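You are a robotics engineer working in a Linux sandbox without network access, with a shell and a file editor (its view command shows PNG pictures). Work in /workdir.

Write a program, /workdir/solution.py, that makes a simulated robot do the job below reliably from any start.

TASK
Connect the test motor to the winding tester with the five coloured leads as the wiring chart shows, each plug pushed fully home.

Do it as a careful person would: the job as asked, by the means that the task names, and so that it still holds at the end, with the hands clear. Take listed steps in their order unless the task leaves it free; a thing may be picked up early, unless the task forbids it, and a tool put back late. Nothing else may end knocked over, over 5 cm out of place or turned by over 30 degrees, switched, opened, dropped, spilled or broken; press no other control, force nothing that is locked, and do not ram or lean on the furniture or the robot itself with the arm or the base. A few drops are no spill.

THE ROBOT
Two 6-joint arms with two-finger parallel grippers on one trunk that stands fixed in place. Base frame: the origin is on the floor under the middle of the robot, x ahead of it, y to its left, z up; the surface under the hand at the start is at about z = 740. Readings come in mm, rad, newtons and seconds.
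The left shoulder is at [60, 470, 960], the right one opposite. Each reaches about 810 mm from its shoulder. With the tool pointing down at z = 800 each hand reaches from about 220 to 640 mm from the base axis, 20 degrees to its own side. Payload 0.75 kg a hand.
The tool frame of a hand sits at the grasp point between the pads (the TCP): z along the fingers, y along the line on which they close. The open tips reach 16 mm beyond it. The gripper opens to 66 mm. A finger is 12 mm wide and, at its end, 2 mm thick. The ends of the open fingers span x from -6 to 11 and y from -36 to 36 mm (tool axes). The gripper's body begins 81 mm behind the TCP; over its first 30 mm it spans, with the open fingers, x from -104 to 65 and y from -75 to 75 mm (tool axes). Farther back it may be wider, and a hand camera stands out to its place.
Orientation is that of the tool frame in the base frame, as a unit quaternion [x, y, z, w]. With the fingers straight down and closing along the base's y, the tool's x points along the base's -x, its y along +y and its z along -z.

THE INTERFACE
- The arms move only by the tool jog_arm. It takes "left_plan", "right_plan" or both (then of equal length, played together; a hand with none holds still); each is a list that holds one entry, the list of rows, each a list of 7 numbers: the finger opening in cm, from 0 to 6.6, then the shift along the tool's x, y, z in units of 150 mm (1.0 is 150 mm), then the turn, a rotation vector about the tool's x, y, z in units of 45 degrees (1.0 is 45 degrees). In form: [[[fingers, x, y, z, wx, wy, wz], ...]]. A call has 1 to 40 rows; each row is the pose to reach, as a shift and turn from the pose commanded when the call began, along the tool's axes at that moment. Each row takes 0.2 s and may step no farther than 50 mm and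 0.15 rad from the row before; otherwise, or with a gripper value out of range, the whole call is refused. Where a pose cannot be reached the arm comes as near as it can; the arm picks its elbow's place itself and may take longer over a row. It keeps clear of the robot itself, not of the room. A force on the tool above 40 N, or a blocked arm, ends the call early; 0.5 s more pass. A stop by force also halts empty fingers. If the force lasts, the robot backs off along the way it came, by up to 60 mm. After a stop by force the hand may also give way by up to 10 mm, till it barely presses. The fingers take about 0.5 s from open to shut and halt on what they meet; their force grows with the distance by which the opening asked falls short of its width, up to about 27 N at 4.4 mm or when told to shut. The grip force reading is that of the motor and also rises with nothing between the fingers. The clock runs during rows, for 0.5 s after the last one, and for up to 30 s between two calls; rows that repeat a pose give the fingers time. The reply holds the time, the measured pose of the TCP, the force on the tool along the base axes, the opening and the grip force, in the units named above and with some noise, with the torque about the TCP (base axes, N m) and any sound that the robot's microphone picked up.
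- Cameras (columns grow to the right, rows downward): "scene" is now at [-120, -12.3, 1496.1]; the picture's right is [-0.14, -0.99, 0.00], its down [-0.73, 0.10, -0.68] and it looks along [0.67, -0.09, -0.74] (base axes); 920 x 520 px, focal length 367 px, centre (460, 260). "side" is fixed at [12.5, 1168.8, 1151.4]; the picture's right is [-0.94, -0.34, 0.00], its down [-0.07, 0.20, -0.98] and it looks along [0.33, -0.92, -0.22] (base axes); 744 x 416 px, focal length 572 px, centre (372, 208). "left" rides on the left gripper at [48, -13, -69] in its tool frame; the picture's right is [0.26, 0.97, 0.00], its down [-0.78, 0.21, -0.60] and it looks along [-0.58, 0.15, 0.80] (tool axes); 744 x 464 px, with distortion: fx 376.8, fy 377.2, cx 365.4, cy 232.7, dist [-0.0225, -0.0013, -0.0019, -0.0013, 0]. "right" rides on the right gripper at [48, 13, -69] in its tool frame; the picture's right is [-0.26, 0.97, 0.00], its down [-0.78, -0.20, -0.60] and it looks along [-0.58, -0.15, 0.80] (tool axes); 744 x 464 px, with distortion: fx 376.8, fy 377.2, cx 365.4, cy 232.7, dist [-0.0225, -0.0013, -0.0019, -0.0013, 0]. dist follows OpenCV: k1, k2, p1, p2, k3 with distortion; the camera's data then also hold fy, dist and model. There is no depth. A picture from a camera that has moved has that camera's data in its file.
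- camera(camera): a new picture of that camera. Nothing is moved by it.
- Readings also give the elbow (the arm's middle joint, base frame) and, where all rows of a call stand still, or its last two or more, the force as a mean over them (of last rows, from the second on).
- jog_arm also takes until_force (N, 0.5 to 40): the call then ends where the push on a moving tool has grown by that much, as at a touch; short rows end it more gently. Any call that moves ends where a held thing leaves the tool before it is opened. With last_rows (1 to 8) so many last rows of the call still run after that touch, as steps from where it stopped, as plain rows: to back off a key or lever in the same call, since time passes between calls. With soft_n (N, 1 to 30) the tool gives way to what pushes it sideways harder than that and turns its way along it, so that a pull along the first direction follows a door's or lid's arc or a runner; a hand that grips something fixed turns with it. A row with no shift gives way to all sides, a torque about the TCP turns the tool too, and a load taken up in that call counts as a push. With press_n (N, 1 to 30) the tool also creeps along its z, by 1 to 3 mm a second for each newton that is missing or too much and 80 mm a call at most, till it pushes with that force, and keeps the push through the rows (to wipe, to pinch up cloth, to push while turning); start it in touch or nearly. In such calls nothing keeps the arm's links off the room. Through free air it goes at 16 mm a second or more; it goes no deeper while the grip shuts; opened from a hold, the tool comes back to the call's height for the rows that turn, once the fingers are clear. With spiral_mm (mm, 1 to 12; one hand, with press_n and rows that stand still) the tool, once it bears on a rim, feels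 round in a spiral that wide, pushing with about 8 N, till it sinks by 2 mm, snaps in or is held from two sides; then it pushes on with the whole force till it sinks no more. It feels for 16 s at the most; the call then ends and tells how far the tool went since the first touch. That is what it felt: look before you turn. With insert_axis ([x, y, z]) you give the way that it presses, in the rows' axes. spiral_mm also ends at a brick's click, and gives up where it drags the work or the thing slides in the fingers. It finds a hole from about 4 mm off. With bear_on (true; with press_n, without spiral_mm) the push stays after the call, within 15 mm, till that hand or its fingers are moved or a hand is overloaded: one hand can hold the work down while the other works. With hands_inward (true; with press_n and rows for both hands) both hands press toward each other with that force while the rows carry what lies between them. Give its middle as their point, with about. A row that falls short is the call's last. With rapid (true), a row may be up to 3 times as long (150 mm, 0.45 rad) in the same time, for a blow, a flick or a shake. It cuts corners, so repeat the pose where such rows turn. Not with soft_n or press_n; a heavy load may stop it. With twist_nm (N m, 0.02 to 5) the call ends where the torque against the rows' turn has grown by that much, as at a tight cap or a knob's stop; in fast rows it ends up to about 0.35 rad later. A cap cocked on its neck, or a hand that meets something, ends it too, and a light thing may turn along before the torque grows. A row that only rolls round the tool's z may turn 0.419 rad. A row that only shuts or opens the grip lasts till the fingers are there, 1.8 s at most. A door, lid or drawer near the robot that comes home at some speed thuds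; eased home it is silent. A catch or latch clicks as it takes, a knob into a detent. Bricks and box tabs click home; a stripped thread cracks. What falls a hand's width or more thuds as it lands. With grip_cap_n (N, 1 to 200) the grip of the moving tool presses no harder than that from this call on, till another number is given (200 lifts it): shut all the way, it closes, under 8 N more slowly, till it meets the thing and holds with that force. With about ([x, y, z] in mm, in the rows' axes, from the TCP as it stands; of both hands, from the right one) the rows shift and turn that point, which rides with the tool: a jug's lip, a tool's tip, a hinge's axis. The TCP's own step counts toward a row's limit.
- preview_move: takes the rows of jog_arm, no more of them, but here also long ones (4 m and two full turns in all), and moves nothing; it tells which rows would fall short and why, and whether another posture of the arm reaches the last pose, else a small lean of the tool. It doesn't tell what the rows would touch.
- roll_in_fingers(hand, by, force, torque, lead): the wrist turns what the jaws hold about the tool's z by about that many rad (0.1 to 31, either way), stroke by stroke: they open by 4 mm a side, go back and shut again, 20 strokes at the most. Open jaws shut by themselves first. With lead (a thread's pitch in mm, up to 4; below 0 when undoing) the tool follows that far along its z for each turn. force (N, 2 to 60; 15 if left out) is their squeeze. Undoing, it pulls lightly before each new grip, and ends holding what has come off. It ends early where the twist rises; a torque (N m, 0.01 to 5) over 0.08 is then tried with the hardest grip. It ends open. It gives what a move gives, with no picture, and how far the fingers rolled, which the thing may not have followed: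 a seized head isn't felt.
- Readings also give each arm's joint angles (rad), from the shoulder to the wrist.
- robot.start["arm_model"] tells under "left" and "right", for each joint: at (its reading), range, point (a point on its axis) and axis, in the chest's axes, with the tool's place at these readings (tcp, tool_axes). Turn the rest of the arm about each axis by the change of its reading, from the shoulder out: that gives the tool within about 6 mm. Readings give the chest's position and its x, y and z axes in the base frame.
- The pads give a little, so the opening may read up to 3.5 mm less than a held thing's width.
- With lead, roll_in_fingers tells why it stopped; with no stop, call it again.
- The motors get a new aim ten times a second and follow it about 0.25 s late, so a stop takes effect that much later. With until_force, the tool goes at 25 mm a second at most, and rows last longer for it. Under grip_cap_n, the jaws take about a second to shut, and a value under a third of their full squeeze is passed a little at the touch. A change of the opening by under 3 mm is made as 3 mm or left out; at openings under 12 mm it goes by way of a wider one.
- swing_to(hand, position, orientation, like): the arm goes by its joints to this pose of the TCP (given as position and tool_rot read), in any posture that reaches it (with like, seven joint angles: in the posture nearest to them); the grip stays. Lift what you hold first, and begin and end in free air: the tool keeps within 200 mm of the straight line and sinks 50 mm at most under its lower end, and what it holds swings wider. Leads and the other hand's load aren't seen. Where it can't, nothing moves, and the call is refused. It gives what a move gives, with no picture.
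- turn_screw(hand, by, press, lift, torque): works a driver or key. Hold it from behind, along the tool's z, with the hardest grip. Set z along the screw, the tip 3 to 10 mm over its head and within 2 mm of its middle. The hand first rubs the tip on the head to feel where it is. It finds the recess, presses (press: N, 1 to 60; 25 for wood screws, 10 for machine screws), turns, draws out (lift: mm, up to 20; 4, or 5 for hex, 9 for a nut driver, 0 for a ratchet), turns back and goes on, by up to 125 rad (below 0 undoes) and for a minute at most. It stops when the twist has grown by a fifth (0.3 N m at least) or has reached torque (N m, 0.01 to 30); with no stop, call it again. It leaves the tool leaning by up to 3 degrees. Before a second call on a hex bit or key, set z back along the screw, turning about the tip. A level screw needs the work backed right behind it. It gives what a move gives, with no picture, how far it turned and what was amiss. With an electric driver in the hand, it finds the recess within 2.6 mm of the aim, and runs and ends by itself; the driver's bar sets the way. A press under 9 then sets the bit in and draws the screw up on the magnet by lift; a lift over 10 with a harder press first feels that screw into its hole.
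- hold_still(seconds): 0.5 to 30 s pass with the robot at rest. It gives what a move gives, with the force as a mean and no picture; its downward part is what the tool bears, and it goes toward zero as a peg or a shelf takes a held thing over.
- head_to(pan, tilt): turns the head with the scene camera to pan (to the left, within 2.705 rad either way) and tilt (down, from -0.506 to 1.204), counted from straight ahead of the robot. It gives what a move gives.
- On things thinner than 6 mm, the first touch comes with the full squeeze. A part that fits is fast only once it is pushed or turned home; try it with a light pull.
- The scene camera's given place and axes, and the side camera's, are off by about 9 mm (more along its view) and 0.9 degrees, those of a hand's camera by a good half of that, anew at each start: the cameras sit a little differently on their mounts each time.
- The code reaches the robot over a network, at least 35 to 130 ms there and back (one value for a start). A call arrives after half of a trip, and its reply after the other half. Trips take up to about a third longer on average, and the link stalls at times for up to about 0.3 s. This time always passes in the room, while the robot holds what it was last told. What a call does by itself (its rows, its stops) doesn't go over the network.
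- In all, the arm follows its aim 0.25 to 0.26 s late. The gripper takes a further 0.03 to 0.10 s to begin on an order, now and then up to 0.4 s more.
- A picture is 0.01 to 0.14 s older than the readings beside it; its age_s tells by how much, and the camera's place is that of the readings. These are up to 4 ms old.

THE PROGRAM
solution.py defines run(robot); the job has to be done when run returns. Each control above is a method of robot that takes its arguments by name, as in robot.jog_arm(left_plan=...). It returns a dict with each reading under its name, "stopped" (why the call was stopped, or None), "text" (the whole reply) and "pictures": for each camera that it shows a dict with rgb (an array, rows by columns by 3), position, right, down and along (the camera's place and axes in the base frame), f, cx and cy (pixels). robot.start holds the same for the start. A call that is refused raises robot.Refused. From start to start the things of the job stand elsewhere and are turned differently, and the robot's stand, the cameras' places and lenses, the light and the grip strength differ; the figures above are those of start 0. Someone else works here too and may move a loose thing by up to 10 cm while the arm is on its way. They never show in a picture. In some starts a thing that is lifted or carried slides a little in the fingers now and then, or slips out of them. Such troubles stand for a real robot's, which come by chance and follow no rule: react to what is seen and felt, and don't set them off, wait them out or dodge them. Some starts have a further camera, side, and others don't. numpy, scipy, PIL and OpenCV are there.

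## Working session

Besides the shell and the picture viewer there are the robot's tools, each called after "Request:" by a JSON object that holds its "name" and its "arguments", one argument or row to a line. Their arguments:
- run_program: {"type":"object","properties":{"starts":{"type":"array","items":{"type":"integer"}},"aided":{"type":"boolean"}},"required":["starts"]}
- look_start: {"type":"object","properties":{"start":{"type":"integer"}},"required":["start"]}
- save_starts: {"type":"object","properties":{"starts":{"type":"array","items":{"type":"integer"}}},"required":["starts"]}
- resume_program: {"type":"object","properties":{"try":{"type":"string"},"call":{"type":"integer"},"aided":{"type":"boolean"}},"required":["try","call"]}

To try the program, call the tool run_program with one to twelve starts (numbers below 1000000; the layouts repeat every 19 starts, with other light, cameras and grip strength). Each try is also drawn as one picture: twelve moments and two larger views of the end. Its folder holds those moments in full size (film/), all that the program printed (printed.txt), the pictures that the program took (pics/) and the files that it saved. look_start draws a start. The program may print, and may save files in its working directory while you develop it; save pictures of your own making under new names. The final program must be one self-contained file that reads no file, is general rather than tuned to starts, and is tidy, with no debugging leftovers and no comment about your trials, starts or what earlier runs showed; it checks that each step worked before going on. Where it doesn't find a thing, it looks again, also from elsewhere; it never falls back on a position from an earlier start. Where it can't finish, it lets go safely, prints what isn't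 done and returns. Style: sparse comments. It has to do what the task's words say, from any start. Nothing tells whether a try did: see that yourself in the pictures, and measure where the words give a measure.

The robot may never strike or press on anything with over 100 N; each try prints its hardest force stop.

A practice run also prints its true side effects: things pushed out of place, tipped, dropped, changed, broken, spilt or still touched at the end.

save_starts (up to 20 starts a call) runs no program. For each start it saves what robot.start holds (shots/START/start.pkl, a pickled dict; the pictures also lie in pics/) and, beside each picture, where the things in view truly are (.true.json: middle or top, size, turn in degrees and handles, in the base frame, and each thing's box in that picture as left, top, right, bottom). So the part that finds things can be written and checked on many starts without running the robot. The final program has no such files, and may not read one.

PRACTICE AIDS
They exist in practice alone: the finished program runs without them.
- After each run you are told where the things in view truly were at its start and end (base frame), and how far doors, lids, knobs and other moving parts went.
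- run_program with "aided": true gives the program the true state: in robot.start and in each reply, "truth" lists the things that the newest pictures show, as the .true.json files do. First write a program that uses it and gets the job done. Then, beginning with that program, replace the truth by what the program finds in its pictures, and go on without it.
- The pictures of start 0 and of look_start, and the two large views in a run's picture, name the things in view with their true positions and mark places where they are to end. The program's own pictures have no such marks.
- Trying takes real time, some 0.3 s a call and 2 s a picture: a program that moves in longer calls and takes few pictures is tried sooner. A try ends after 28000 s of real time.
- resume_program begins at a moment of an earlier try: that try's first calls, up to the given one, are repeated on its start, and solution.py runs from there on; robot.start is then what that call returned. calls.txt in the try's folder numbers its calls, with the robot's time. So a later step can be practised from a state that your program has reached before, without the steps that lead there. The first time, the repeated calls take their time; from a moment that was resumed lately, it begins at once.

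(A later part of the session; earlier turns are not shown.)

```bash
cd /workdir; cat src/e_hand.py src/f_plug.py src/g_panel.py
```

```text
# One finger in tool axes, y counted from half the opening: the edges of its end, and hulls of its blade and shoulder.
FINGER_EDGES = [[(5, 1.8, 16), (10, 12.3, -8)], [(-4.8, 0, 16), (5, 0, 16)], [(-13, 2.1, -8), (-4.8, 0, 16)]]
FINGER_HULLS = [
    [(5, 0, 16), (5, 1.8, 16), (-4.8, 0, 16), (-4.8, 1.8, 16), (15.2, 5.8, -37), (15.8, 24.5, -37), (-30, 7, -56), (-30, 30, -56)],
    [(x, y, z) for x, z in ((15, -37), (21, -41), (26, -47), (27.5, -55), (24, -66), (0, -66)) for y in (6.5, 26)],
]


class Eye:
    """A hand's camera, placed on the hand by where it sees the fingertips."""

    def __init__(self, arm):
        self.arm = arm
        self.mount, self.share = None, 0.0

    def look(self):
        return self.adopt(self.arm.robot.camera(camera=self.arm.side)["pictures"][self.arm.side])

    def adopt(self, picture):
        shot = Shot(picture)
        if self.share < 0.97 and self.arm.gap > 24:
            self.calibrate(shot)
        shot.pose = self.arm.pose @ self.mount
        self.mask_fingers(shot)
        return shot

    def finger_points(self, points):
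        points = np.asarray(points, float) + [0, self.arm.gap / 2, 0]
        return points, points * [1, -1, 1]

    def calibrate(self, shot):
        near, far = self.finger_points(FINGER_EDGES)
        points, tangents = outline(np.vstack([near, far[:, ::-1]]), 1.5)

        def model(eye):
            return points, tangents, np.ones((len(points), 3)), np.ones(len(points))

        given = inv(shot.pose) @ self.arm.pose
        start = nudge(shot, model, given, lattice((22, 21), (16, 15), (22, 21)), 9)
        start = nudge(shot, model, start, lattice((5, 15), (3, 9), (6, 17)), 3)
        fit = Fit(shot, model, given, [8, 8, 8, 0.008, 0.008, 0.008], (6, 4, 3), start=start)
        if fit.share >= self.share:
            self.mount, self.share = inv(fit.pose), fit.share

    def mask_fingers(self, shot):
        for hull in FINGER_HULLS:
            for points in self.finger_points(hull):
                seen = apply(inv(self.mount), points)
                uv = seen[:, :2] / np.maximum(seen[:, 2:], 3) * shot.focal + shot.centre
                cv2.fillConvexPoly(shot.fingers, cv2.convexHull(np.round(uv).astype(np.int32)), 255)
        shot.fingers = cv2.dilate(shot.fingers, np.ones((7, 7), np.uint8))
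# A plug's frame lies in the front face of its six-sided body, x along the pin.
PIN, BODY, RELIEF, RADIUS = 18.0, 36.0, 11.0, 8.0
TABLE, LYING = 740.0, 746.9
# Each colour against the bench's green: log red/green and log blue/green.
TINTS = {"red": (1.3, 0.1), "yellow": (0.45, -1.1), "blue": (-0.2, 0.8), "green": (-0.6, -0.4), "black": None}
STEPS = {"red": (-0.8, 0.45, 0.35), "yellow": (-0.5, -0.2, 0.8), "blue": (0.45, 0.45, -0.75),
         "green": (0.7, -0.6, 0.4), "black": (-0.1, 0.95, 0.15)}


def middle(plug):
    return apply(plug, [-BODY / 2, 0, 0])


def colour_maps(shot):
    """How much each pixel looks like each lead's colour, or like anything else but the bench, from 0 to 1."""
    if not hasattr(shot, "maps"):
        logs = np.log(shot.image + 5)
        tint = logs[..., ::2] - logs[..., 1:2]
        bench = (tint[..., 0] < -0.07) & (tint[..., 0] > -0.45) & (np.abs(tint[..., 1] + 0.12) < 0.2) & (shot.fingers == 0)
        bench &= logs[..., 1] > np.log(60)
        tint -= np.median(tint[bench], axis=0) if bench.sum() > 2000 else np.array([-0.2, -0.12], np.float32)
        level = np.median(logs[..., 1][bench]) if bench.sum() > 2000 else np.log(125)
        small = cv2.resize(np.where(shot.fingers, np.float32(level), logs[..., 1]), None, fx=0.125, fy=0.125, interpolation=cv2.INTER_AREA)
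        around = np.minimum(cv2.morphologyEx(small, cv2.MORPH_CLOSE, np.ones((17, 17))), level + 0.2)
        shade = cv2.resize(around, (shot.width, shot.height)) - logs[..., 1]
        shot.maps = {"other": np.clip((np.linalg.norm(cv2.blur(tint, (3, 3)), axis=2) - 0.14) / 0.06, 0, 1)}
        for name, way in TINTS.items():
            if way is None:
                grey = np.clip(1.6 - np.linalg.norm(tint - [0.2, 0.14], axis=2) / 0.15, 0, 1)
                value = np.clip((shade - 0.35) / 0.3, 0, 1) * grey
            else:
                along, across = np.moveaxis(tint @ (np.array([way, (way[1], -way[0])]).T / np.dot(way, way)), 2, 0)
                value = np.clip((along - 1.2 * np.abs(across) - 0.2) / 0.25, 0, 1)
            shot.maps[name] = (value * (shot.fingers == 0)).astype(np.float32)
    return shot.maps


def patch(us, vs):
    return np.array([(u, v, 0.0) for u in us for v in vs])


SHAPE = [(patch(np.linspace(-33, -3, 7), (-5.5, -2, 2, 5.5)), 0.8), (patch((-39, -42, -45), (0,)), 0.1),
         (patch((-49, -53), (0,)), 0.1), (patch(np.linspace(-33, -3, 7), (-11, 11)), -0.6),
         (patch((3, 6), (-6, -3, 3, 6)), -0.3), (patch((-41, -46), (-8, 8)), -0.3)]


def spot_plug(shot, colour, near, reach, hidden, swing=180):
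    """The best match to a plug on the bench within reach (mm) and swing (degrees) of a pose: score and pose."""
    seen, centre, size = colour_maps(shot)[colour] * (hidden == 0), middle(near)[:2], reach + 36
    grid = np.mgrid[-size:size:1.5, -size:size:1.5].transpose(1, 2, 0) + centre
    uv = shot.see(np.dstack([grid, np.full(grid.shape[:2], LYING)]))
    ground = lookup(seen, uv) * shot.inside(uv, 0)
    thick = cv2.blur(ground, (7, 7)) * (np.abs(grid - centre).max(2) < reach)
    places = np.argwhere((thick > 0.6) & (thick >= cv2.dilate(thick, np.ones((3, 3))) - 0.15))
    if len(places) == 0:
        return 0.0, None
    places = places[np.argsort(-cv2.blur(ground, (13, 13))[tuple(places.T)], kind="stable")]
    places = places[::1 + len(places) // 1500]
    points = np.vstack([p for p, _ in SHAPE]) + [BODY / 2, 0, 0]
    weights = np.concatenate([np.full(len(p), w / len(p)) for p, w in SHAPE])
    best = 0.0, None
    for yaw in heading(near) + np.radians(np.arange(-swing, swing + 1, 6)):
        score = lookup(ground, (places[:, None] + apply(turn([0, 0, yaw]), points)[:, :2] / 1.5)[..., ::-1]) @ weights
        if score.max() > best[0]:
            best = float(score.max()), yawed([*grid[tuple(places[score.argmax()])], LYING - 2], yaw) @ frame([BODY / 2, 0, 0])
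    return best


def plug_edges(colour):
    """The edge model of a plug of that colour."""
    angles = np.radians(np.arange(0, 360, 60))
    corners = RADIUS * np.c_[np.zeros(6), np.cos(angles), np.sin(angles)]
    faces = unit(corners + np.roll(corners, -1, 0))
    x = np.array([1.0, 0, 0])

    def model(eye):
        facing = faces @ eye > RADIUS * 0.87
        side = unit(np.cross(x, eye))
        parts = []

        def add(a, b, outward, want, weight, clear=0.0):
            points, tangents = outline([(a, b)], 1.3)
            tangents *= np.sign(np.cross(tangents, points - eye) @ outward)[:, None]
            keep = np.abs(points @ side) >= clear
            parts.append(np.c_[points, tangents, np.tile([*want, weight], (len(points), 1))][keep])

        for k in range(6):
            a, b = corners[k], corners[(k + 1) % 6]
            if facing[k] != facing[k - 1]:
                add(a - 1.5 * x, a - (BODY - 1.5) * x, a, STEPS[colour], 1.0)
            elif facing[k] and abs(a @ side) < 6:
                add(a - 1.5 * x, a - (BODY - 1.5) * x, side, (0, 0, 0), 0.7)
            for end, way, clear in ((0.0, 1, 2.8), (-BODY, -1, 5.5)):
                if facing[k] != (way * (eye[0] - end) > 0):
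                    add(0.9 * a + 0.1 * b + end * x, 0.1 * a + 0.9 * b + end * x, way * x, STEPS[colour], 2.0, clear)
        for s in (side, -side):
            add(1.8 * s + 2 * x, 1.8 * s + (PIN - 4) * x, s, (0, 0, 0), 0.1)
            add(4.1 * s - (BODY + 3) * x, 3.1 * s - (BODY + RELIEF - 1) * x, s, STEPS[colour], 0.4)
        add((PIN + 0.4) * x - 0.7 * side, (PIN + 0.4) * x + 0.7 * side, x, (0, 0, 0), 4.0)
        rows = np.vstack(parts)
        return rows[:, :3], rows[:, 3:6], rows[:, 6:9], rows[:, 9]

    return model


def fit_lying(shot, colour, pose):
    """Refine the pose of a plug that was spotted on the bench."""
    model, guess = plug_edges(colour), inv(shot.pose) @ pose
    start = nudge(shot, model, guess, lattice((12, 21), (5, 13), (6, 5), None, None, (0.12, 7)), 2, shot.fingers)
    return Fit(shot, model, guess, [5, 5, 4, 0.08, 0.08, 0.1], (4, 3, 2.5), shot.fingers, start)


def on_bench(shot, pose):
    """A plug's pose in the camera as a level one, slid along the line of sight to a height that it can have."""
    plug = level(shot.pose @ pose)
    centre = middle(plug)
    ray = centre - shot.pose[:3, 3]
    return frame(ray / ray[2] * (np.clip(centre[2], LYING - 9, LYING + 5) - centre[2])) @ plug


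def tinted(shot, colour, pose):
    """How far the body of a plug at this pose in the camera shows its colour."""
    uv = shot.project(apply(pose, SHAPE[0][0] * [1, 0.8, 1]))
    seen = shot.inside(uv) & (lookup(shot.fingers, uv) == 0)
    return float(lookup(colour_maps(shot)[colour], uv)[seen].sum() / max(seen.sum(), 8))


def fit_held(shot, colour, guess, slipped):
    """Fit a plug in the fingers near a pose in the camera, from which it may have crept or even slipped."""
    model, start = plug_edges(colour), guess
    if slipped:
        start = nudge(shot, model, start, lattice((12, 17), (1.5, 3), (4.5, 3), (0.52, 3), (0.24, 5), (0.05, 3)), 3, shot.fingers)
    start = nudge(shot, model, start, lattice((2, 9), (1, 5), None, None, None, (0.03, 3)), 2, shot.fingers)
    spread, reaches = ([6, 1.5, 3, 0.15, 0.09, 0.04], (7, 4, 3, 2.5)) if slipped else ([2, 1.5, 0.5, 0.15, 0.02, 0.04], (3, 2.5, 2.5))
    fits = [Fit(shot, model, guess @ turn([roll, 0, 0]), spread, reaches, shot.fingers, start @ turn([roll, 0, 0]))
            for roll in (0, -0.35, 0.35)]
    return max(fits, key=lambda fit: fit.share + 0.05 * (fit is fits[0]))
# A panel's frame lies in its middle socket, x into the box and z up. Sockets are named from left to right.
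SOCKET_HEIGHT, PITCH = 781.0, 40.0
TESTER = {"name": "tester", "sockets": ("L1", "L2", "L3", "T", "E"), "disc": 10.55, "seat": 1.5, "face": (118.9, -40.3, 33.85),
          "steps": np.array([(0.2, 1, 1), (0, 0.15, 1), (1, 0.7, 0.2), (1, 1, 1), (1, 0.35, 0.8)]), "bench": (-1, -0.3, -0.7),
          "solids": [((0, -120, -60), (170, 120, 35)), ((95, -120, 0), (170, 120, 84))]}
MOTOR = {"name": "motor", "sockets": ("V", "U", "PE", "W", "PTC"), "disc": 10.7, "seat": -0.4, "face": (108.4, -40.0, 33.6),
         "steps": -np.ones((5, 3)), "bench": (0.6, 1, 0.7),
         "solids": [((0, -110, -60), (50, 110, 35)), ((45, -125, -60), (180, 115, 100))]}
SOCKET_Y = PITCH * np.arange(2.0, -3, -1)


def ring(radius, count):
    angles = (np.arange(count) + 0.5) * 2 * np.pi / count
    return radius * np.c_[np.zeros(count), np.cos(angles), np.sin(angles)]


def panel_edges(kind):
    """Edge rows of a panel: the rims of its discs, and the outline of its box."""
    rows = []
    for y, want in zip(SOCKET_Y, kind["steps"]):
        rim = ring(kind["disc"], 40)
        rows.append(np.c_[rim + [0, y, 0], unit(np.cross([1, 0, 0], rim)), np.tile([*want, 1.0], (len(rim), 1))])
    half, low, top = kind["face"]
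    sides = [[(0, half, low + 6), (0, half, top - 3)], [(3, half, top), (35, half, top)],
             [(35, -half, top), (3, -half, top)], [(0, -half, top - 3), (0, -half, low + 6)]]
    for ends, want, weight in (([[(0, 8 - half, low), (0, half - 8, low)]], kind["bench"], 0.4), (sides, kind["bench"], 0.5),
                               ([[(0, half - 8, top), (0, 8 - half, top)]], (0, 0, 0), 0.1)):
        points, tangents = outline(ends, 4)
        rows.append(np.c_[points, tangents, np.tile([*want, weight], (len(points), 1))])
    return np.vstack(rows)


def veil(shot, solids):
    """Mask of the fingers and of these boxes, each a pose with its lowest and highest corner."""
    mask = shot.fingers.copy()
    for pose, low, high in solids:
        seen = apply(inv(shot.pose) @ pose, np.stack(np.meshgrid(*zip(low, high)), -1).reshape(-1, 3))
        if seen[:, 2].min() > 10:
            cv2.fillConvexPoly(mask, cv2.convexHull(np.round(shot.project(seen)).astype(np.int32)), 255)
    return mask


class Panel:
    """A box with five sockets. plugged maps colours to sockets; home holds the colours that were seen fully in."""

    def __init__(self, kind):
        self.kind, self.name, self.rows = kind, kind["name"], panel_edges(kind)
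        self.pose, self.known, self.plugged, self.home = None, False, {}, set()

    def socket(self, name):
        return frame([0, SOCKET_Y[self.kind["sockets"].index(name)], 0])

    def plugs(self, names=None):
        return [(self.pose @ self.socket(name), low, high) for name in (self.plugged.values() if names is None else names)
                for low, high in (((-BODY, -8, -8), (0, 8, 8)), ((-70, -4, -8), (-BODY, 4, 4)))]

    def solids(self):
        return [(self.pose, low, high) for low, high in self.kind["solids"]] + self.plugs()

    def edges(self, eye):
        """The panel's edges that show from eye; from afar, the box's sides and the seated plugs count too."""
        half, afar = self.kind["face"][0], eye[2] > 175
        rows = self.rows[(np.abs(self.rows[:, 1]) < half - 1) | afar & (np.sign(self.rows[:, 1]) * eye[1] < half - 8)]
        seated = []
        for colour, name in self.plugged.items():
            centre = self.socket(name)[:3, 3] + [self.kind["seat"], 0, 0]
            start, ray = rows[:, :3] - centre, eye - rows[:, :3]
            nearest = start + ray * np.maximum(-(start * ray)[:, 1:].sum(1) / (ray[:, 1:] ** 2).sum(1), 0)[:, None]
            rows = rows[(np.linalg.norm(nearest[:, 1:], axis=1) > RADIUS + 1.5) | (nearest[:, 0] < -70)]
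            if afar and colour in self.home:
                points, tangents, want, weight = plug_edges(colour)(eye - centre)
                seated.append(np.c_[points + centre, tangents, want, weight * 0.5][want.any(1) & (points[:, 0] < -3)][::3])
        rows = np.vstack([rows, *seated])
        return rows[:, :3], rows[:, 3:6], rows[:, 6:9], rows[:, 9]

    def track(self, shot, pose, slack, hidden=()):
        """Fit the panel near a pose that may be off by slack (mm)."""
        mask, guess = veil(shot, hidden), inv(shot.pose) @ pose
        start = guess
        for size in (slack, 1.5):
            offsets = lattice((size, 13), (size, 9), (size * (size > 4), 3), (min(0.008 * size, 0.04), 3), None, (min(0.008 * size, 0.04), 5))
            start = nudge(shot, self.edges, start, offsets, 2.5, mask)
        return Fit(shot, self.edges, guess, np.repeat([slack, 0.006 * slack], 3), (4, 3, 3), mask, start)

    def search(self, shot, pose, reach, across, hidden=()):
        """The best match to the panel within reach (x, y, z, yaw) of a pose, and its score."""
        mask, view = veil(shot, hidden), inv(shot.pose) @ pose
        offsets = lattice(*((size, 1 + int(2 * size / step)) for size, step in zip(reach, (3, 4, 10))))
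        found, score = max((match(shot, self.edges, view @ turn([0, 0, yaw]), offsets, across, mask)
                            for yaw in np.linspace(-reach[3], reach[3], 1 + int(50 * reach[3]))), key=lambda result: result[1])
        return shot.pose @ found, score

    def vacant(self, shot, name):
        """Whether the lower rim of a socket shows, which a plug would hide."""
        rim = ring(self.kind["disc"], 40)[27:33]
        uv, normal = edge_normals(shot, inv(shot.pose) @ self.pose @ self.socket(name), rim, unit(np.cross([1, 0, 0], rim)))
        want = np.tile(self.kind["steps"][self.kind["sockets"].index(name)], (len(rim), 1))
        offset, strength = find_edges(shot, uv, normal, 3, want)
        return ((np.abs(offset) < 1.5) & (strength > 0.25)).sum() >= 5
```

```bash
cd /workdir; cat src/h_plan.py src/i_work.py
```

```text
LEAN = np.radians(32)
TRUNK = (np.eye(4), (-200, -700, 600), (178, 700, 835))
SEED = np.array([0.6, 0.3, 1.3, -0.5, 1.0, -1.8])


def up(height):
    return frame([0, 0, height])


def hull(opening):
    """Points on the outside of a hand, in tool axes: fingers, rail, camera and the block behind."""
    points = []
    for back in np.linspace(0, 97, 15):
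        for x in np.linspace(-4.8 - 0.35 * back, min(5 + 0.33 * back, 28), 2 + int(back / 12)):
            points += [(x, side * (opening / 2 + 1.8 + 0.43 * back), 16 - back) for side in (1, -1)]
    for xs, half, zs in (((-40, 28), 75, (-81, -111)), ((30, 65), 35, (-69, -111)), ((-104, -40), 24, (-84, -135))):
        points += [(x, y, z) for x in np.linspace(*xs, 6) for y in np.linspace(-half, half, 1 + half // 6) for z in zs]
    return np.array(points)


def clearance(points, solids):
    gaps = [np.inf]
    for pose, low, high in solids:
        local = apply(inv(pose), points)
        gaps.append(np.linalg.norm(np.maximum(np.maximum(low - local, local - high), 0), axis=1).min())
    return min(gaps)


def posture(kin, pose):
    """Joints that reach a pose well inside their ranges with the wrist bent the usual way, or None."""
    for spin in (0, 2.0, 4.0):
        q, miss = kin.solve(pose, SEED + [0, 0, 0, 0, 0, spin], 40)
        room = np.minimum(q - kin.limits[:, 0], kin.limits[:, 1] - q)
        if miss < 0.5 and room.min() > 0.06 and q[4] > 0.2 and abs(q[3]) < 2.2:
            return q
    return None


class Grasp:
    """A way to take a lying plug: the tool's pose in the plug's frame, and the opening."""

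    def __init__(self, opening=30.0, offset=0.0, lean=LEAN, roll=0.0, yaw=0.0, lift=0.0):
        axes = attitude(yaw, lean, roll)
        lowest = min(axes[2] @ [x, y, 16] for x in (-4.8, 5) for y in (opening / 2 + 1, -opening / 2 - 1))
        depth = (LYING - TABLE - lift + lowest) / axes[2, 2]
        self.pose = frame([-15.3, offset, 0] - axes[:, 2] * depth, axes)
        self.opening = opening
        self.points = apply(self.pose, hull(opening))
        self.way = unit(axes @ (axes[2] * [1, 0, 1]))

    def at(self, plug, height=0.0):
        """The tool's pose that far above a plug, which stays between the fingers."""
        return plug @ frame(height * self.way) @ self.pose


FIRM = Grasp()


class Ground:
    """What lies around a plug, in the plug's frame, from one picture."""

    def __init__(self, shot, colour, plug):
        maps = colour_maps(shot)
        self.layers = {name: layer for name, layer in maps.items() if name != colour}
        for name, shadow in (("other", 7), ("black", 13)):
            if name != colour:
                own = cv2.dilate(maps[colour], cv2.getStructuringElement(cv2.MORPH_ELLIPSE, (shadow, shadow))) > 0.3
                self.layers[name] = (maps[name] * ~own).astype(np.float32)
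        self.busy = cv2.blur(np.maximum.reduce([*self.layers.values(), (shot.fingers > 0).astype(np.float32)]), (3, 3))
        self.shot, self.plug, self.own = shot, plug, maps[colour]

    def sample(self, points, layer=None):
        uv = self.shot.see(apply(self.plug, np.asarray(points) - [0, 0, 3]))
        return np.where(self.shot.inside(uv), lookup(self.busy if layer is None else self.layers[layer], uv), layer is None)

    def room(self):
        """Free width from the plug's axis to its left and right, where the fingers go."""
        widths = np.arange(9.5, 22)
        taken = [self.sample([patch(np.arange(-25, -7, 2), [side * w]) for w in widths]) for side in (1, -1)]
        return [np.append(widths[(t > 0.6).sum(1) >= 2], 22.0)[0] for t in taken]

    def crowded(self):
        return min(self.room()) < 13

    def straddle(self):
        """Opening and sideways offset that keep the fingers off the neighbours."""
        left, right = np.clip(np.array(self.room()) - 4.5, 10.5, 15)
        return left + right, (left - right) / 2

    def neighbour(self):
        """The colour that crowds the plug most."""
        points = patch(np.arange(-30, -2, 2), np.arange(-14, 15, 2))
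        return max(TINTS, key=lambda name: self.sample(points, name).sum() if name in self.layers else -1)

    def cover(self):
        """The colour of a lead that lies across this plug or its cable, or None."""
        labels = cv2.connectedComponents(np.uint8(self.own > 0.25))[1]
        start = self.shot.see(apply(self.plug, [-4, 0, 3]))
        u, v = np.clip(start, 0, [self.shot.width - 1, self.shot.height - 1]).astype(int)
        if not labels[v, u]:
            return None
        pixels = np.argwhere(labels == labels[v, u])[:, ::-1]
        end = pixels[np.linalg.norm(pixels - start, axis=1).argmax()] + lattice((4, 9), (4, 9))[:, :2]
        seen = {name: lookup(self.layers[name], end).mean() for name in TINTS if name in self.layers}
        return max(seen, key=seen.get) if max(seen.values()) > 0.12 else None

    def places(self, sign):
        """Poses nearby where the plug might be laid, the most promising first."""
        moves = lattice((80, 17), (80, 17))[:, :3]
        needs = np.vstack([patch(np.arange(-44, 16, 4), (-7, 0, 7)), patch(np.arange(-28, -3, 4), (-19, -15, -11, 11, 15, 19))])
        options = []
        for yaw in sign * np.radians(np.arange(10, 111, 10)):
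            swing = wrap(yaw - heading(self.plug))
            pivot = frame([-BODY / 2, 0, 0]) @ turn([0, 0, swing]) @ frame([BODY / 2, 0, 0])
            clutter = self.sample(moves[:, None] + apply(pivot, needs)).sum(1)
            cost = 12 * clutter + np.linalg.norm(moves, axis=1) + np.maximum(moves[:, 0], 0) + 30 * abs(swing)
            options += [(cost[k], self.plug @ frame(moves[k]) @ pivot) for k in np.argsort(cost)[:120]]
        return [pose for _, pose in sorted(options, key=lambda option: option[0]) if pose[0, 3] > 280]
class Trouble(Exception):
    pass


class Hand:
    """One arm with its camera: it takes the plugs on its side to its panel."""

    def __init__(self, robot, side, panel, panels):
        self.arm = Arm(robot, side)
        self.eye = Eye(self.arm)
        self.sign, self.panel, self.panels = self.arm.sign, panel, panels
        self.lying, self.mistaken = {}, []
        self.held = self.taken_from = None

    def solids(self):
        return [solid for panel in self.panels if panel.pose is not None for solid in panel.solids()]

    def go(self, *poses, **options):
        if not self.arm.move(*poses, **options):
            raise Trouble("the arm was stopped")

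    def travel(self, *choices):
        """Go to the first of these poses that is within reach."""
        q = next((q for q in (posture(self.arm.kin, pose) for pose in choices) if q is not None), None)
        if q is None:
            raise Trouble("a place is out of reach")
        if not self.arm.follow([q]):
            raise Trouble("the arm was stopped")

    def lookout(self, x, y, yaw=90, z=1070):
        return frame([x, self.sign * y, z], attitude(self.sign * np.radians(yaw), LEAN))

    def park(self, afresh=False):
        self.arm.opening = 66.0
        self.travel(self.lookout(370, 400))
        if afresh:
            self.arm.swing(self.lookout(370, 400))

    def rise(self):
        self.go(up(max(0, 880 - self.arm.pose[2, 3])) @ self.arm.pose, pace=25)

    def survey(self, wanted):
        """Look over the bench from one place after another, till these plugs have been seen."""
        scores = {}
        self.arm.opening = 66.0
        for count, (x, y, yaw) in enumerate([(370, 400, 90), (370, 270, 90), (430, 330, 60), (330, 130, 60), (400, 40, 30), (300, 330, 110)]):
            self.travel(*(self.lookout(x, y, yaw - less) for less in (0, 20, 40)))
            shot = self.eye.look()
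            for colour in wanted:
                mask = veil(shot, self.solids() + [(pose, (-50, -12, -8), (5, 12, 8)) for name, pose in self.mistaken if name == colour])
                score, pose = spot_plug(shot, colour, frame([398, self.sign * (y + 30), LYING]), 230, mask)
                note(self, "survey", colour=colour, score=score, plug=pose)  #dev
                if score > scores.get(colour, 0.5):
                    scores[colour], self.lying[colour] = score, pose
            if count and all(scores.get(colour, 0) > 0.7 for colour in wanted):
                break

    def sight(self, colour, plug, close):
        """Find a lying plug where it was, or, unless close by, anywhere around; gives the picture, or None."""
        shot = self.eye.look()
        score, pose = spot_plug(shot, colour, plug, 30 if close else 130, veil(shot, self.solids()), 24 if close else 180)
        fits = [fit_lying(shot, colour, start) for start in [pose] * (score > 0.35) + [plug] * close]
        fit = max((f for f in fits if tinted(shot, colour, f.pose) > 0.45), key=lambda f: f.count, default=None)
        note(self, "sight", colour=colour, score=score, plug=plug, fit=fit)  #dev
        if fit is None or fit.share < 0.3:
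            del self.lying[colour]
            return None
        self.lying[colour] = on_bench(shot, fit.pose)
        return shot

    def inspect(self, colour):
        """Hover over a plug and see how it lies."""
        for _ in range(5):
            if colour not in self.lying:
                self.survey([colour])
            if colour not in self.lying:
                break
            plug = self.lying[colour]
            yaw = np.clip(self.sign * heading(plug) if abs(wrap(heading(plug) - self.sign)) < 1.6 else 1.2, 0.3, 1.9)
            self.arm.opening = 66.0
            self.travel(*(yawed([*middle(plug)[:2], LYING + 125], self.sign * (yaw + change)) @ frame([-28, 0, 0], attitude(0, LEAN))
                          for change in (0, -0.25, 0.25, -0.5, 0.5, -0.8, -1.2, -1.6)))
            shot = self.sight(colour, plug, close=False)
            if shot is None:
                self.mistaken = self.mistaken[-2:] + [(colour, plug)]
            elif np.linalg.norm(middle(self.lying[colour]) - middle(plug)) < 25:
                return self.lying[colour], Ground(shot, colour, self.lying[colour])
        self.mistaken = []
        raise Trouble(f"the {colour} plug cannot be found")

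    def can_take(self, plug, grasp, margin):
        points = apply(plug, grasp.points)
        return (clearance(points, self.solids() + [TRUNK]) > margin
                and all(posture(self.arm.kin, grasp.at(plug, z)) is not None for z in (0, 110)))

    def plan_shift(self, plug, ground):
        """An upright grasp and a place nearby from which the plug can then be taken firmly."""
        opening, offset = ground.straddle()
        lift = 4.0 if ground.crowded() else 0.5
        grasps = [Grasp(min(opening, 24), offset * (roll == 0), np.radians(lean), np.radians(roll), yaw, lift * (roll == 0))
                  for yaw in (0, np.pi) for roll in (0, 14, -14, 27, -27) for lean in (8, 0, -12)]
        places = ground.places(self.sign)[:400]
        for margin, room in ((12, 25), (12, 12), (5, 12), (1, 12)):
            grasps_here = [grasp for grasp in grasps if self.can_take(plug, grasp, margin)]
            for place in places if grasps_here else []:
                if self.can_take(place, FIRM, room):
                    for grasp in grasps_here:
                        if self.can_take(place, grasp, margin):
                            return grasp, place
        raise Trouble("there is no room to take a plug")

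    def lower(self, plug, grasp):
        """Sink till the fingertips are at the bench; gives how far the tool stays off the grasp."""
        for height in (6.0, 2.0, -0.3, -0.8):
            self.go(grasp.at(plug, height), pace=10, free=height > 3)
            miss = apply(inv(plug), self.arm.pose[:3, 3]) - grasp.pose[:3, 3]
            note(self, "down", miss=miss)  #dev
            if miss[2] < 0.8 or self.arm.force[2] > 7 + max(height, 0):
                break
        return miss

    def take(self, colour, grasp):
        self.arm.opening = 50.0
        self.travel(grasp.at(self.lying[colour], 110))
        for height, opening in ((36, 50.0), (18, 36.0)):
            self.arm.opening = opening
            self.go(grasp.at(self.lying[colour], height))
            if self.sight(colour, self.lying[colour], close=True) is None:
                raise Trouble(f"the {colour} plug is not where it was")
            if clearance(apply(self.lying[colour], grasp.points), self.solids()) <= 0:
                raise Trouble(f"the {colour} plug lies too close to a box")
        self.arm.grip(grasp.opening)
        miss = self.lower(self.lying[colour], grasp)
        if miss[2] > 8.5 or abs(miss[1]) > 5:
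            raise Trouble(f"something kept the fingers from the {colour} plug")
        self.pinch(colour, grasp)

    def pinch(self, colour, grasp):
        """Shut the fingers on a plug and lift it."""
        arm, plug = self.arm, self.lying[colour]
        self.taken_from = up((arm.pose - grasp.at(plug))[2, 3]) @ plug, grasp
        arm.grip(0.0)
        self.held = inv(arm.pose) @ plug
        self.held[1, 3] -= apply(self.held, [-16, 0, 0])[1]
        self.go(grasp.at(plug, 25), pace=12)
        if not self.feel(colour, self.eye.look()) or arm.gap > 16.5:
            raise Trouble(f"the {colour} plug sits badly in the fingers")

    def feel(self, colour, shot, slipped=True):
        """Check that the plug is still in the fingers, and see how it sits there."""
        if self.arm.gap < 9:
            note(self, "lost", colour=colour)  #dev
            self.lying.pop(colour, None)
            raise Trouble(f"the {colour} plug is not in the fingers")
        guess = inv(self.eye.mount) @ self.held
        fit = fit_held(shot, colour, guess, slipped)
        if fit.share < 0.6 and not slipped:
            fit = max(fit, fit_held(shot, colour, guess, True), key=lambda f: f.share)
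        note(self, "feel", colour=colour, fit=fit, guess=guess)  #dev
        if fit.share > 0.3:
            self.held = self.eye.mount @ fit.pose
        return fit.share > 0.3

    def check_grip(self, colour):
        plug = FIRM.pose @ self.held
        if not -6 < plug[0, 3] < 7 or abs(plug[2, 0]) > 0.2 or apply(plug, [-16, 0, 0])[2] < -3.5:
            raise Trouble(f"the {colour} plug has slid in the fingers")

    def lay(self, colour, place, opening):
        """Set the held plug down there and loosen the fingers."""
        origin, grasp = self.taken_from
        place = up((origin - place)[2, 3]) @ place
        self.go(grasp.at(place, 25))
        self.lower(place, grasp)
        self.lying[colour] = level(self.arm.pose @ (inv(grasp.pose) if self.held is None else self.held))
        self.arm.grip(opening)
        self.held = None

    def regrip(self, colour, grasp):
        """Lean over to the firm grasp with the plug loosely between the fingers, so that its lead cannot swing it back."""
        caged = Grasp(self.arm.opening)
        plug = self.lying[colour] = up((self.arm.pose @ inv(grasp.pose) - self.lying[colour])[2, 3] - 1) @ self.lying[colour]
        start = self.arm.pose
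        change = untwist(inv(start) @ caged.at(plug, 2))
        for share in (0.33, 0.67, 1):
            self.go(start @ twist(share * change), pace=10, free=False)
        if self.sight(colour, plug, close=True) is None:
            raise Trouble(f"the {colour} plug is not where it was laid")
        self.lying[colour] = frame(middle(self.lying[colour]) - middle(plug)) @ plug
        self.lower(self.lying[colour], caged)
        self.pinch(colour, caged)

    def put_back(self, colour):
        """Lay whatever the fingers hold where it came from, and lift the hand."""
        if self.arm.opening == 0 and self.arm.gap > 1.5:
            plug, grasp = self.taken_from
            if np.linalg.norm(self.arm.pose[:3, 3] - grasp.at(plug, 25)[:3, 3]) > 40:
                self.rise()
                self.travel(grasp.at(plug, 120), grasp.at(plug, 100))
            self.lay(colour, plug, grasp.opening)
        self.held = None
        self.arm.grip(max(self.arm.opening, 24))
        self.rise()

    def fetch(self, colour):
        """Take a plug firmly; one that lies awkwardly is first carried to a better place."""
        for shifts in range(3):
            plug, ground = self.inspect(colour)
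            grasp, crowded = Grasp(*ground.straddle()), ground.crowded()
            note(self, "ground", room=ground.room(), gap_to=clearance(apply(plug, grasp.points), self.solids()))  #dev
            if (shifts or not crowded) and self.can_take(plug, grasp, 6):
                self.take(colour, grasp)
            else:
                grasp, place = self.plan_shift(plug, ground)
                note(self, "shift", plug=plug, place=place, grasp=grasp.pose)  #dev
                self.take(colour, grasp)
                self.lay(colour, place, 22.0)
                if grasp.pose[0, 0] < 0:
                    self.rise()
                    continue
                self.regrip(colour, grasp)
            self.check_grip(colour)
            return self.go(FIRM.at(self.taken_from[0] @ frame([-25, 0, 0]), 135))
        raise Trouble(f"the {colour} plug could not be laid clear")

    def aimed(self, socket, roll, tip, rise=0.0):
        """The tool pose that holds the plug on a socket's axis with its tip that deep."""
        held = FIRM.pose @ (inv(FIRM.pose) if self.held is None else self.held)
        x = held[:3, 0]
        y = unit(np.cross([0, 0, 1], x))
        return socket @ turn([roll, 0, 0]) @ frame([tip - PIN, 0, rise]) @ inv(frame(held[:3, 3], np.c_[x, y, np.cross(x, y)])) @ FIRM.pose

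    def choose_roll(self, name):
        """The roll about a socket's axis that suits the arm best."""
        socket, options = self.panel.pose @ self.panel.socket(name), []
        for roll in self.sign * np.radians(np.arange(-45, 31, 5)):
            pose = self.aimed(socket, roll, PIN)
            q = posture(self.arm.kin, pose)
            if q is not None and posture(self.arm.kin, self.aimed(socket, roll, -35, 120)) is not None:
                near = clearance(apply(pose, hull(24)), self.panel.plugs(names=set(self.panel.plugged.values()) - {name}))
                options.append(((roll / 0.5) ** 2 + 7 * max(0, 0.5 - q[4]) + 14 * max(0, q[1] - 1.05) + max(0, 3 - near), roll))
        if not options:
            raise Trouble(f"socket {name} is out of reach")
        return min(options)[1]

    def needs_free(self, name):
        """The sockets whose plugs would be in the fingers' way at this one."""
        points = apply(self.aimed(self.panel.pose @ self.panel.socket(name), self.choose_roll(name), PIN), hull(24))
        return {other for other in self.panel.kind["sockets"] if other != name and clearance(points, self.panel.plugs(names=[other])) < 3}

    def view_panel(self, name):
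        """Look down on the panel from above a socket, and find it anew; gives the picture and the roll."""
        panel = self.panel
        for _ in range(3):
            roll, socket = self.choose_roll(name), panel.pose @ panel.socket(name)
            above = self.aimed(socket, roll, -35, 120)

            def off_row(pose):
                return abs(unit(apply(inv(pose @ self.eye.mount), socket[:3, 3]))[1] + 0.36)

            self.travel(*sorted((above @ turn([0, tilt, 0]) for tilt in np.arange(0, 0.33, 0.04)), key=off_row))
            shot = self.eye.look()
            pose, _ = panel.search(shot, panel.pose, (60, 60, 10, 0.12), 3, self.in_hand())
            fit = panel.track(shot, pose, 7, self.in_hand())
            note(self, "view", fit=fit, roll=roll, panel=panel.pose)  #dev
            panel.known = fit.share > 0.45 and fit.count > 100
            if not panel.known:
                break
            moved = np.linalg.norm((shot.pose @ fit.pose - panel.pose)[:2, 3])
            panel.pose = shot.pose @ fit.pose
            if moved < 15 and fit.share > 0.55:
                return shot, roll
        panel.known = False
        raise Trouble(f"the {panel.name} is not where it was")

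    def seating(self, shot, colour, name):
        """How far a plug stands out of its socket (mm), or None where it is not there."""
        model, guess = plug_edges(colour), inv(shot.pose) @ self.panel.pose @ self.panel.socket(name)
        start = nudge(shot, model, guess @ frame([-7, 0, 0]), lattice((10, 41), (1, 3), None, (0.26, 2)), 1.5, shot.fingers)
        fit = Fit(shot, model, start, [2, 1, 0.7, 0.3, 0.02, 0.02], (3, 2.5), shot.fingers)
        out = self.panel.kind["seat"] - (inv(guess) @ fit.pose)[0, 3]
        note(self, "check", colour=colour, fit=fit, out=out, tint=tinted(shot, colour, fit.pose))  #dev
        return out if fit.share > 0.3 and tinted(shot, colour, fit.pose) > 0.4 else None

    def in_hand(self):
        if self.held is None:
            return []
        plug = self.arm.pose @ self.held
        return [(plug, (-BODY, -8, -8), (0.5, 8, 8)), (plug, (0, -2.6, -2.6), (PIN + 0.5, 2.6, 2.6))]
```

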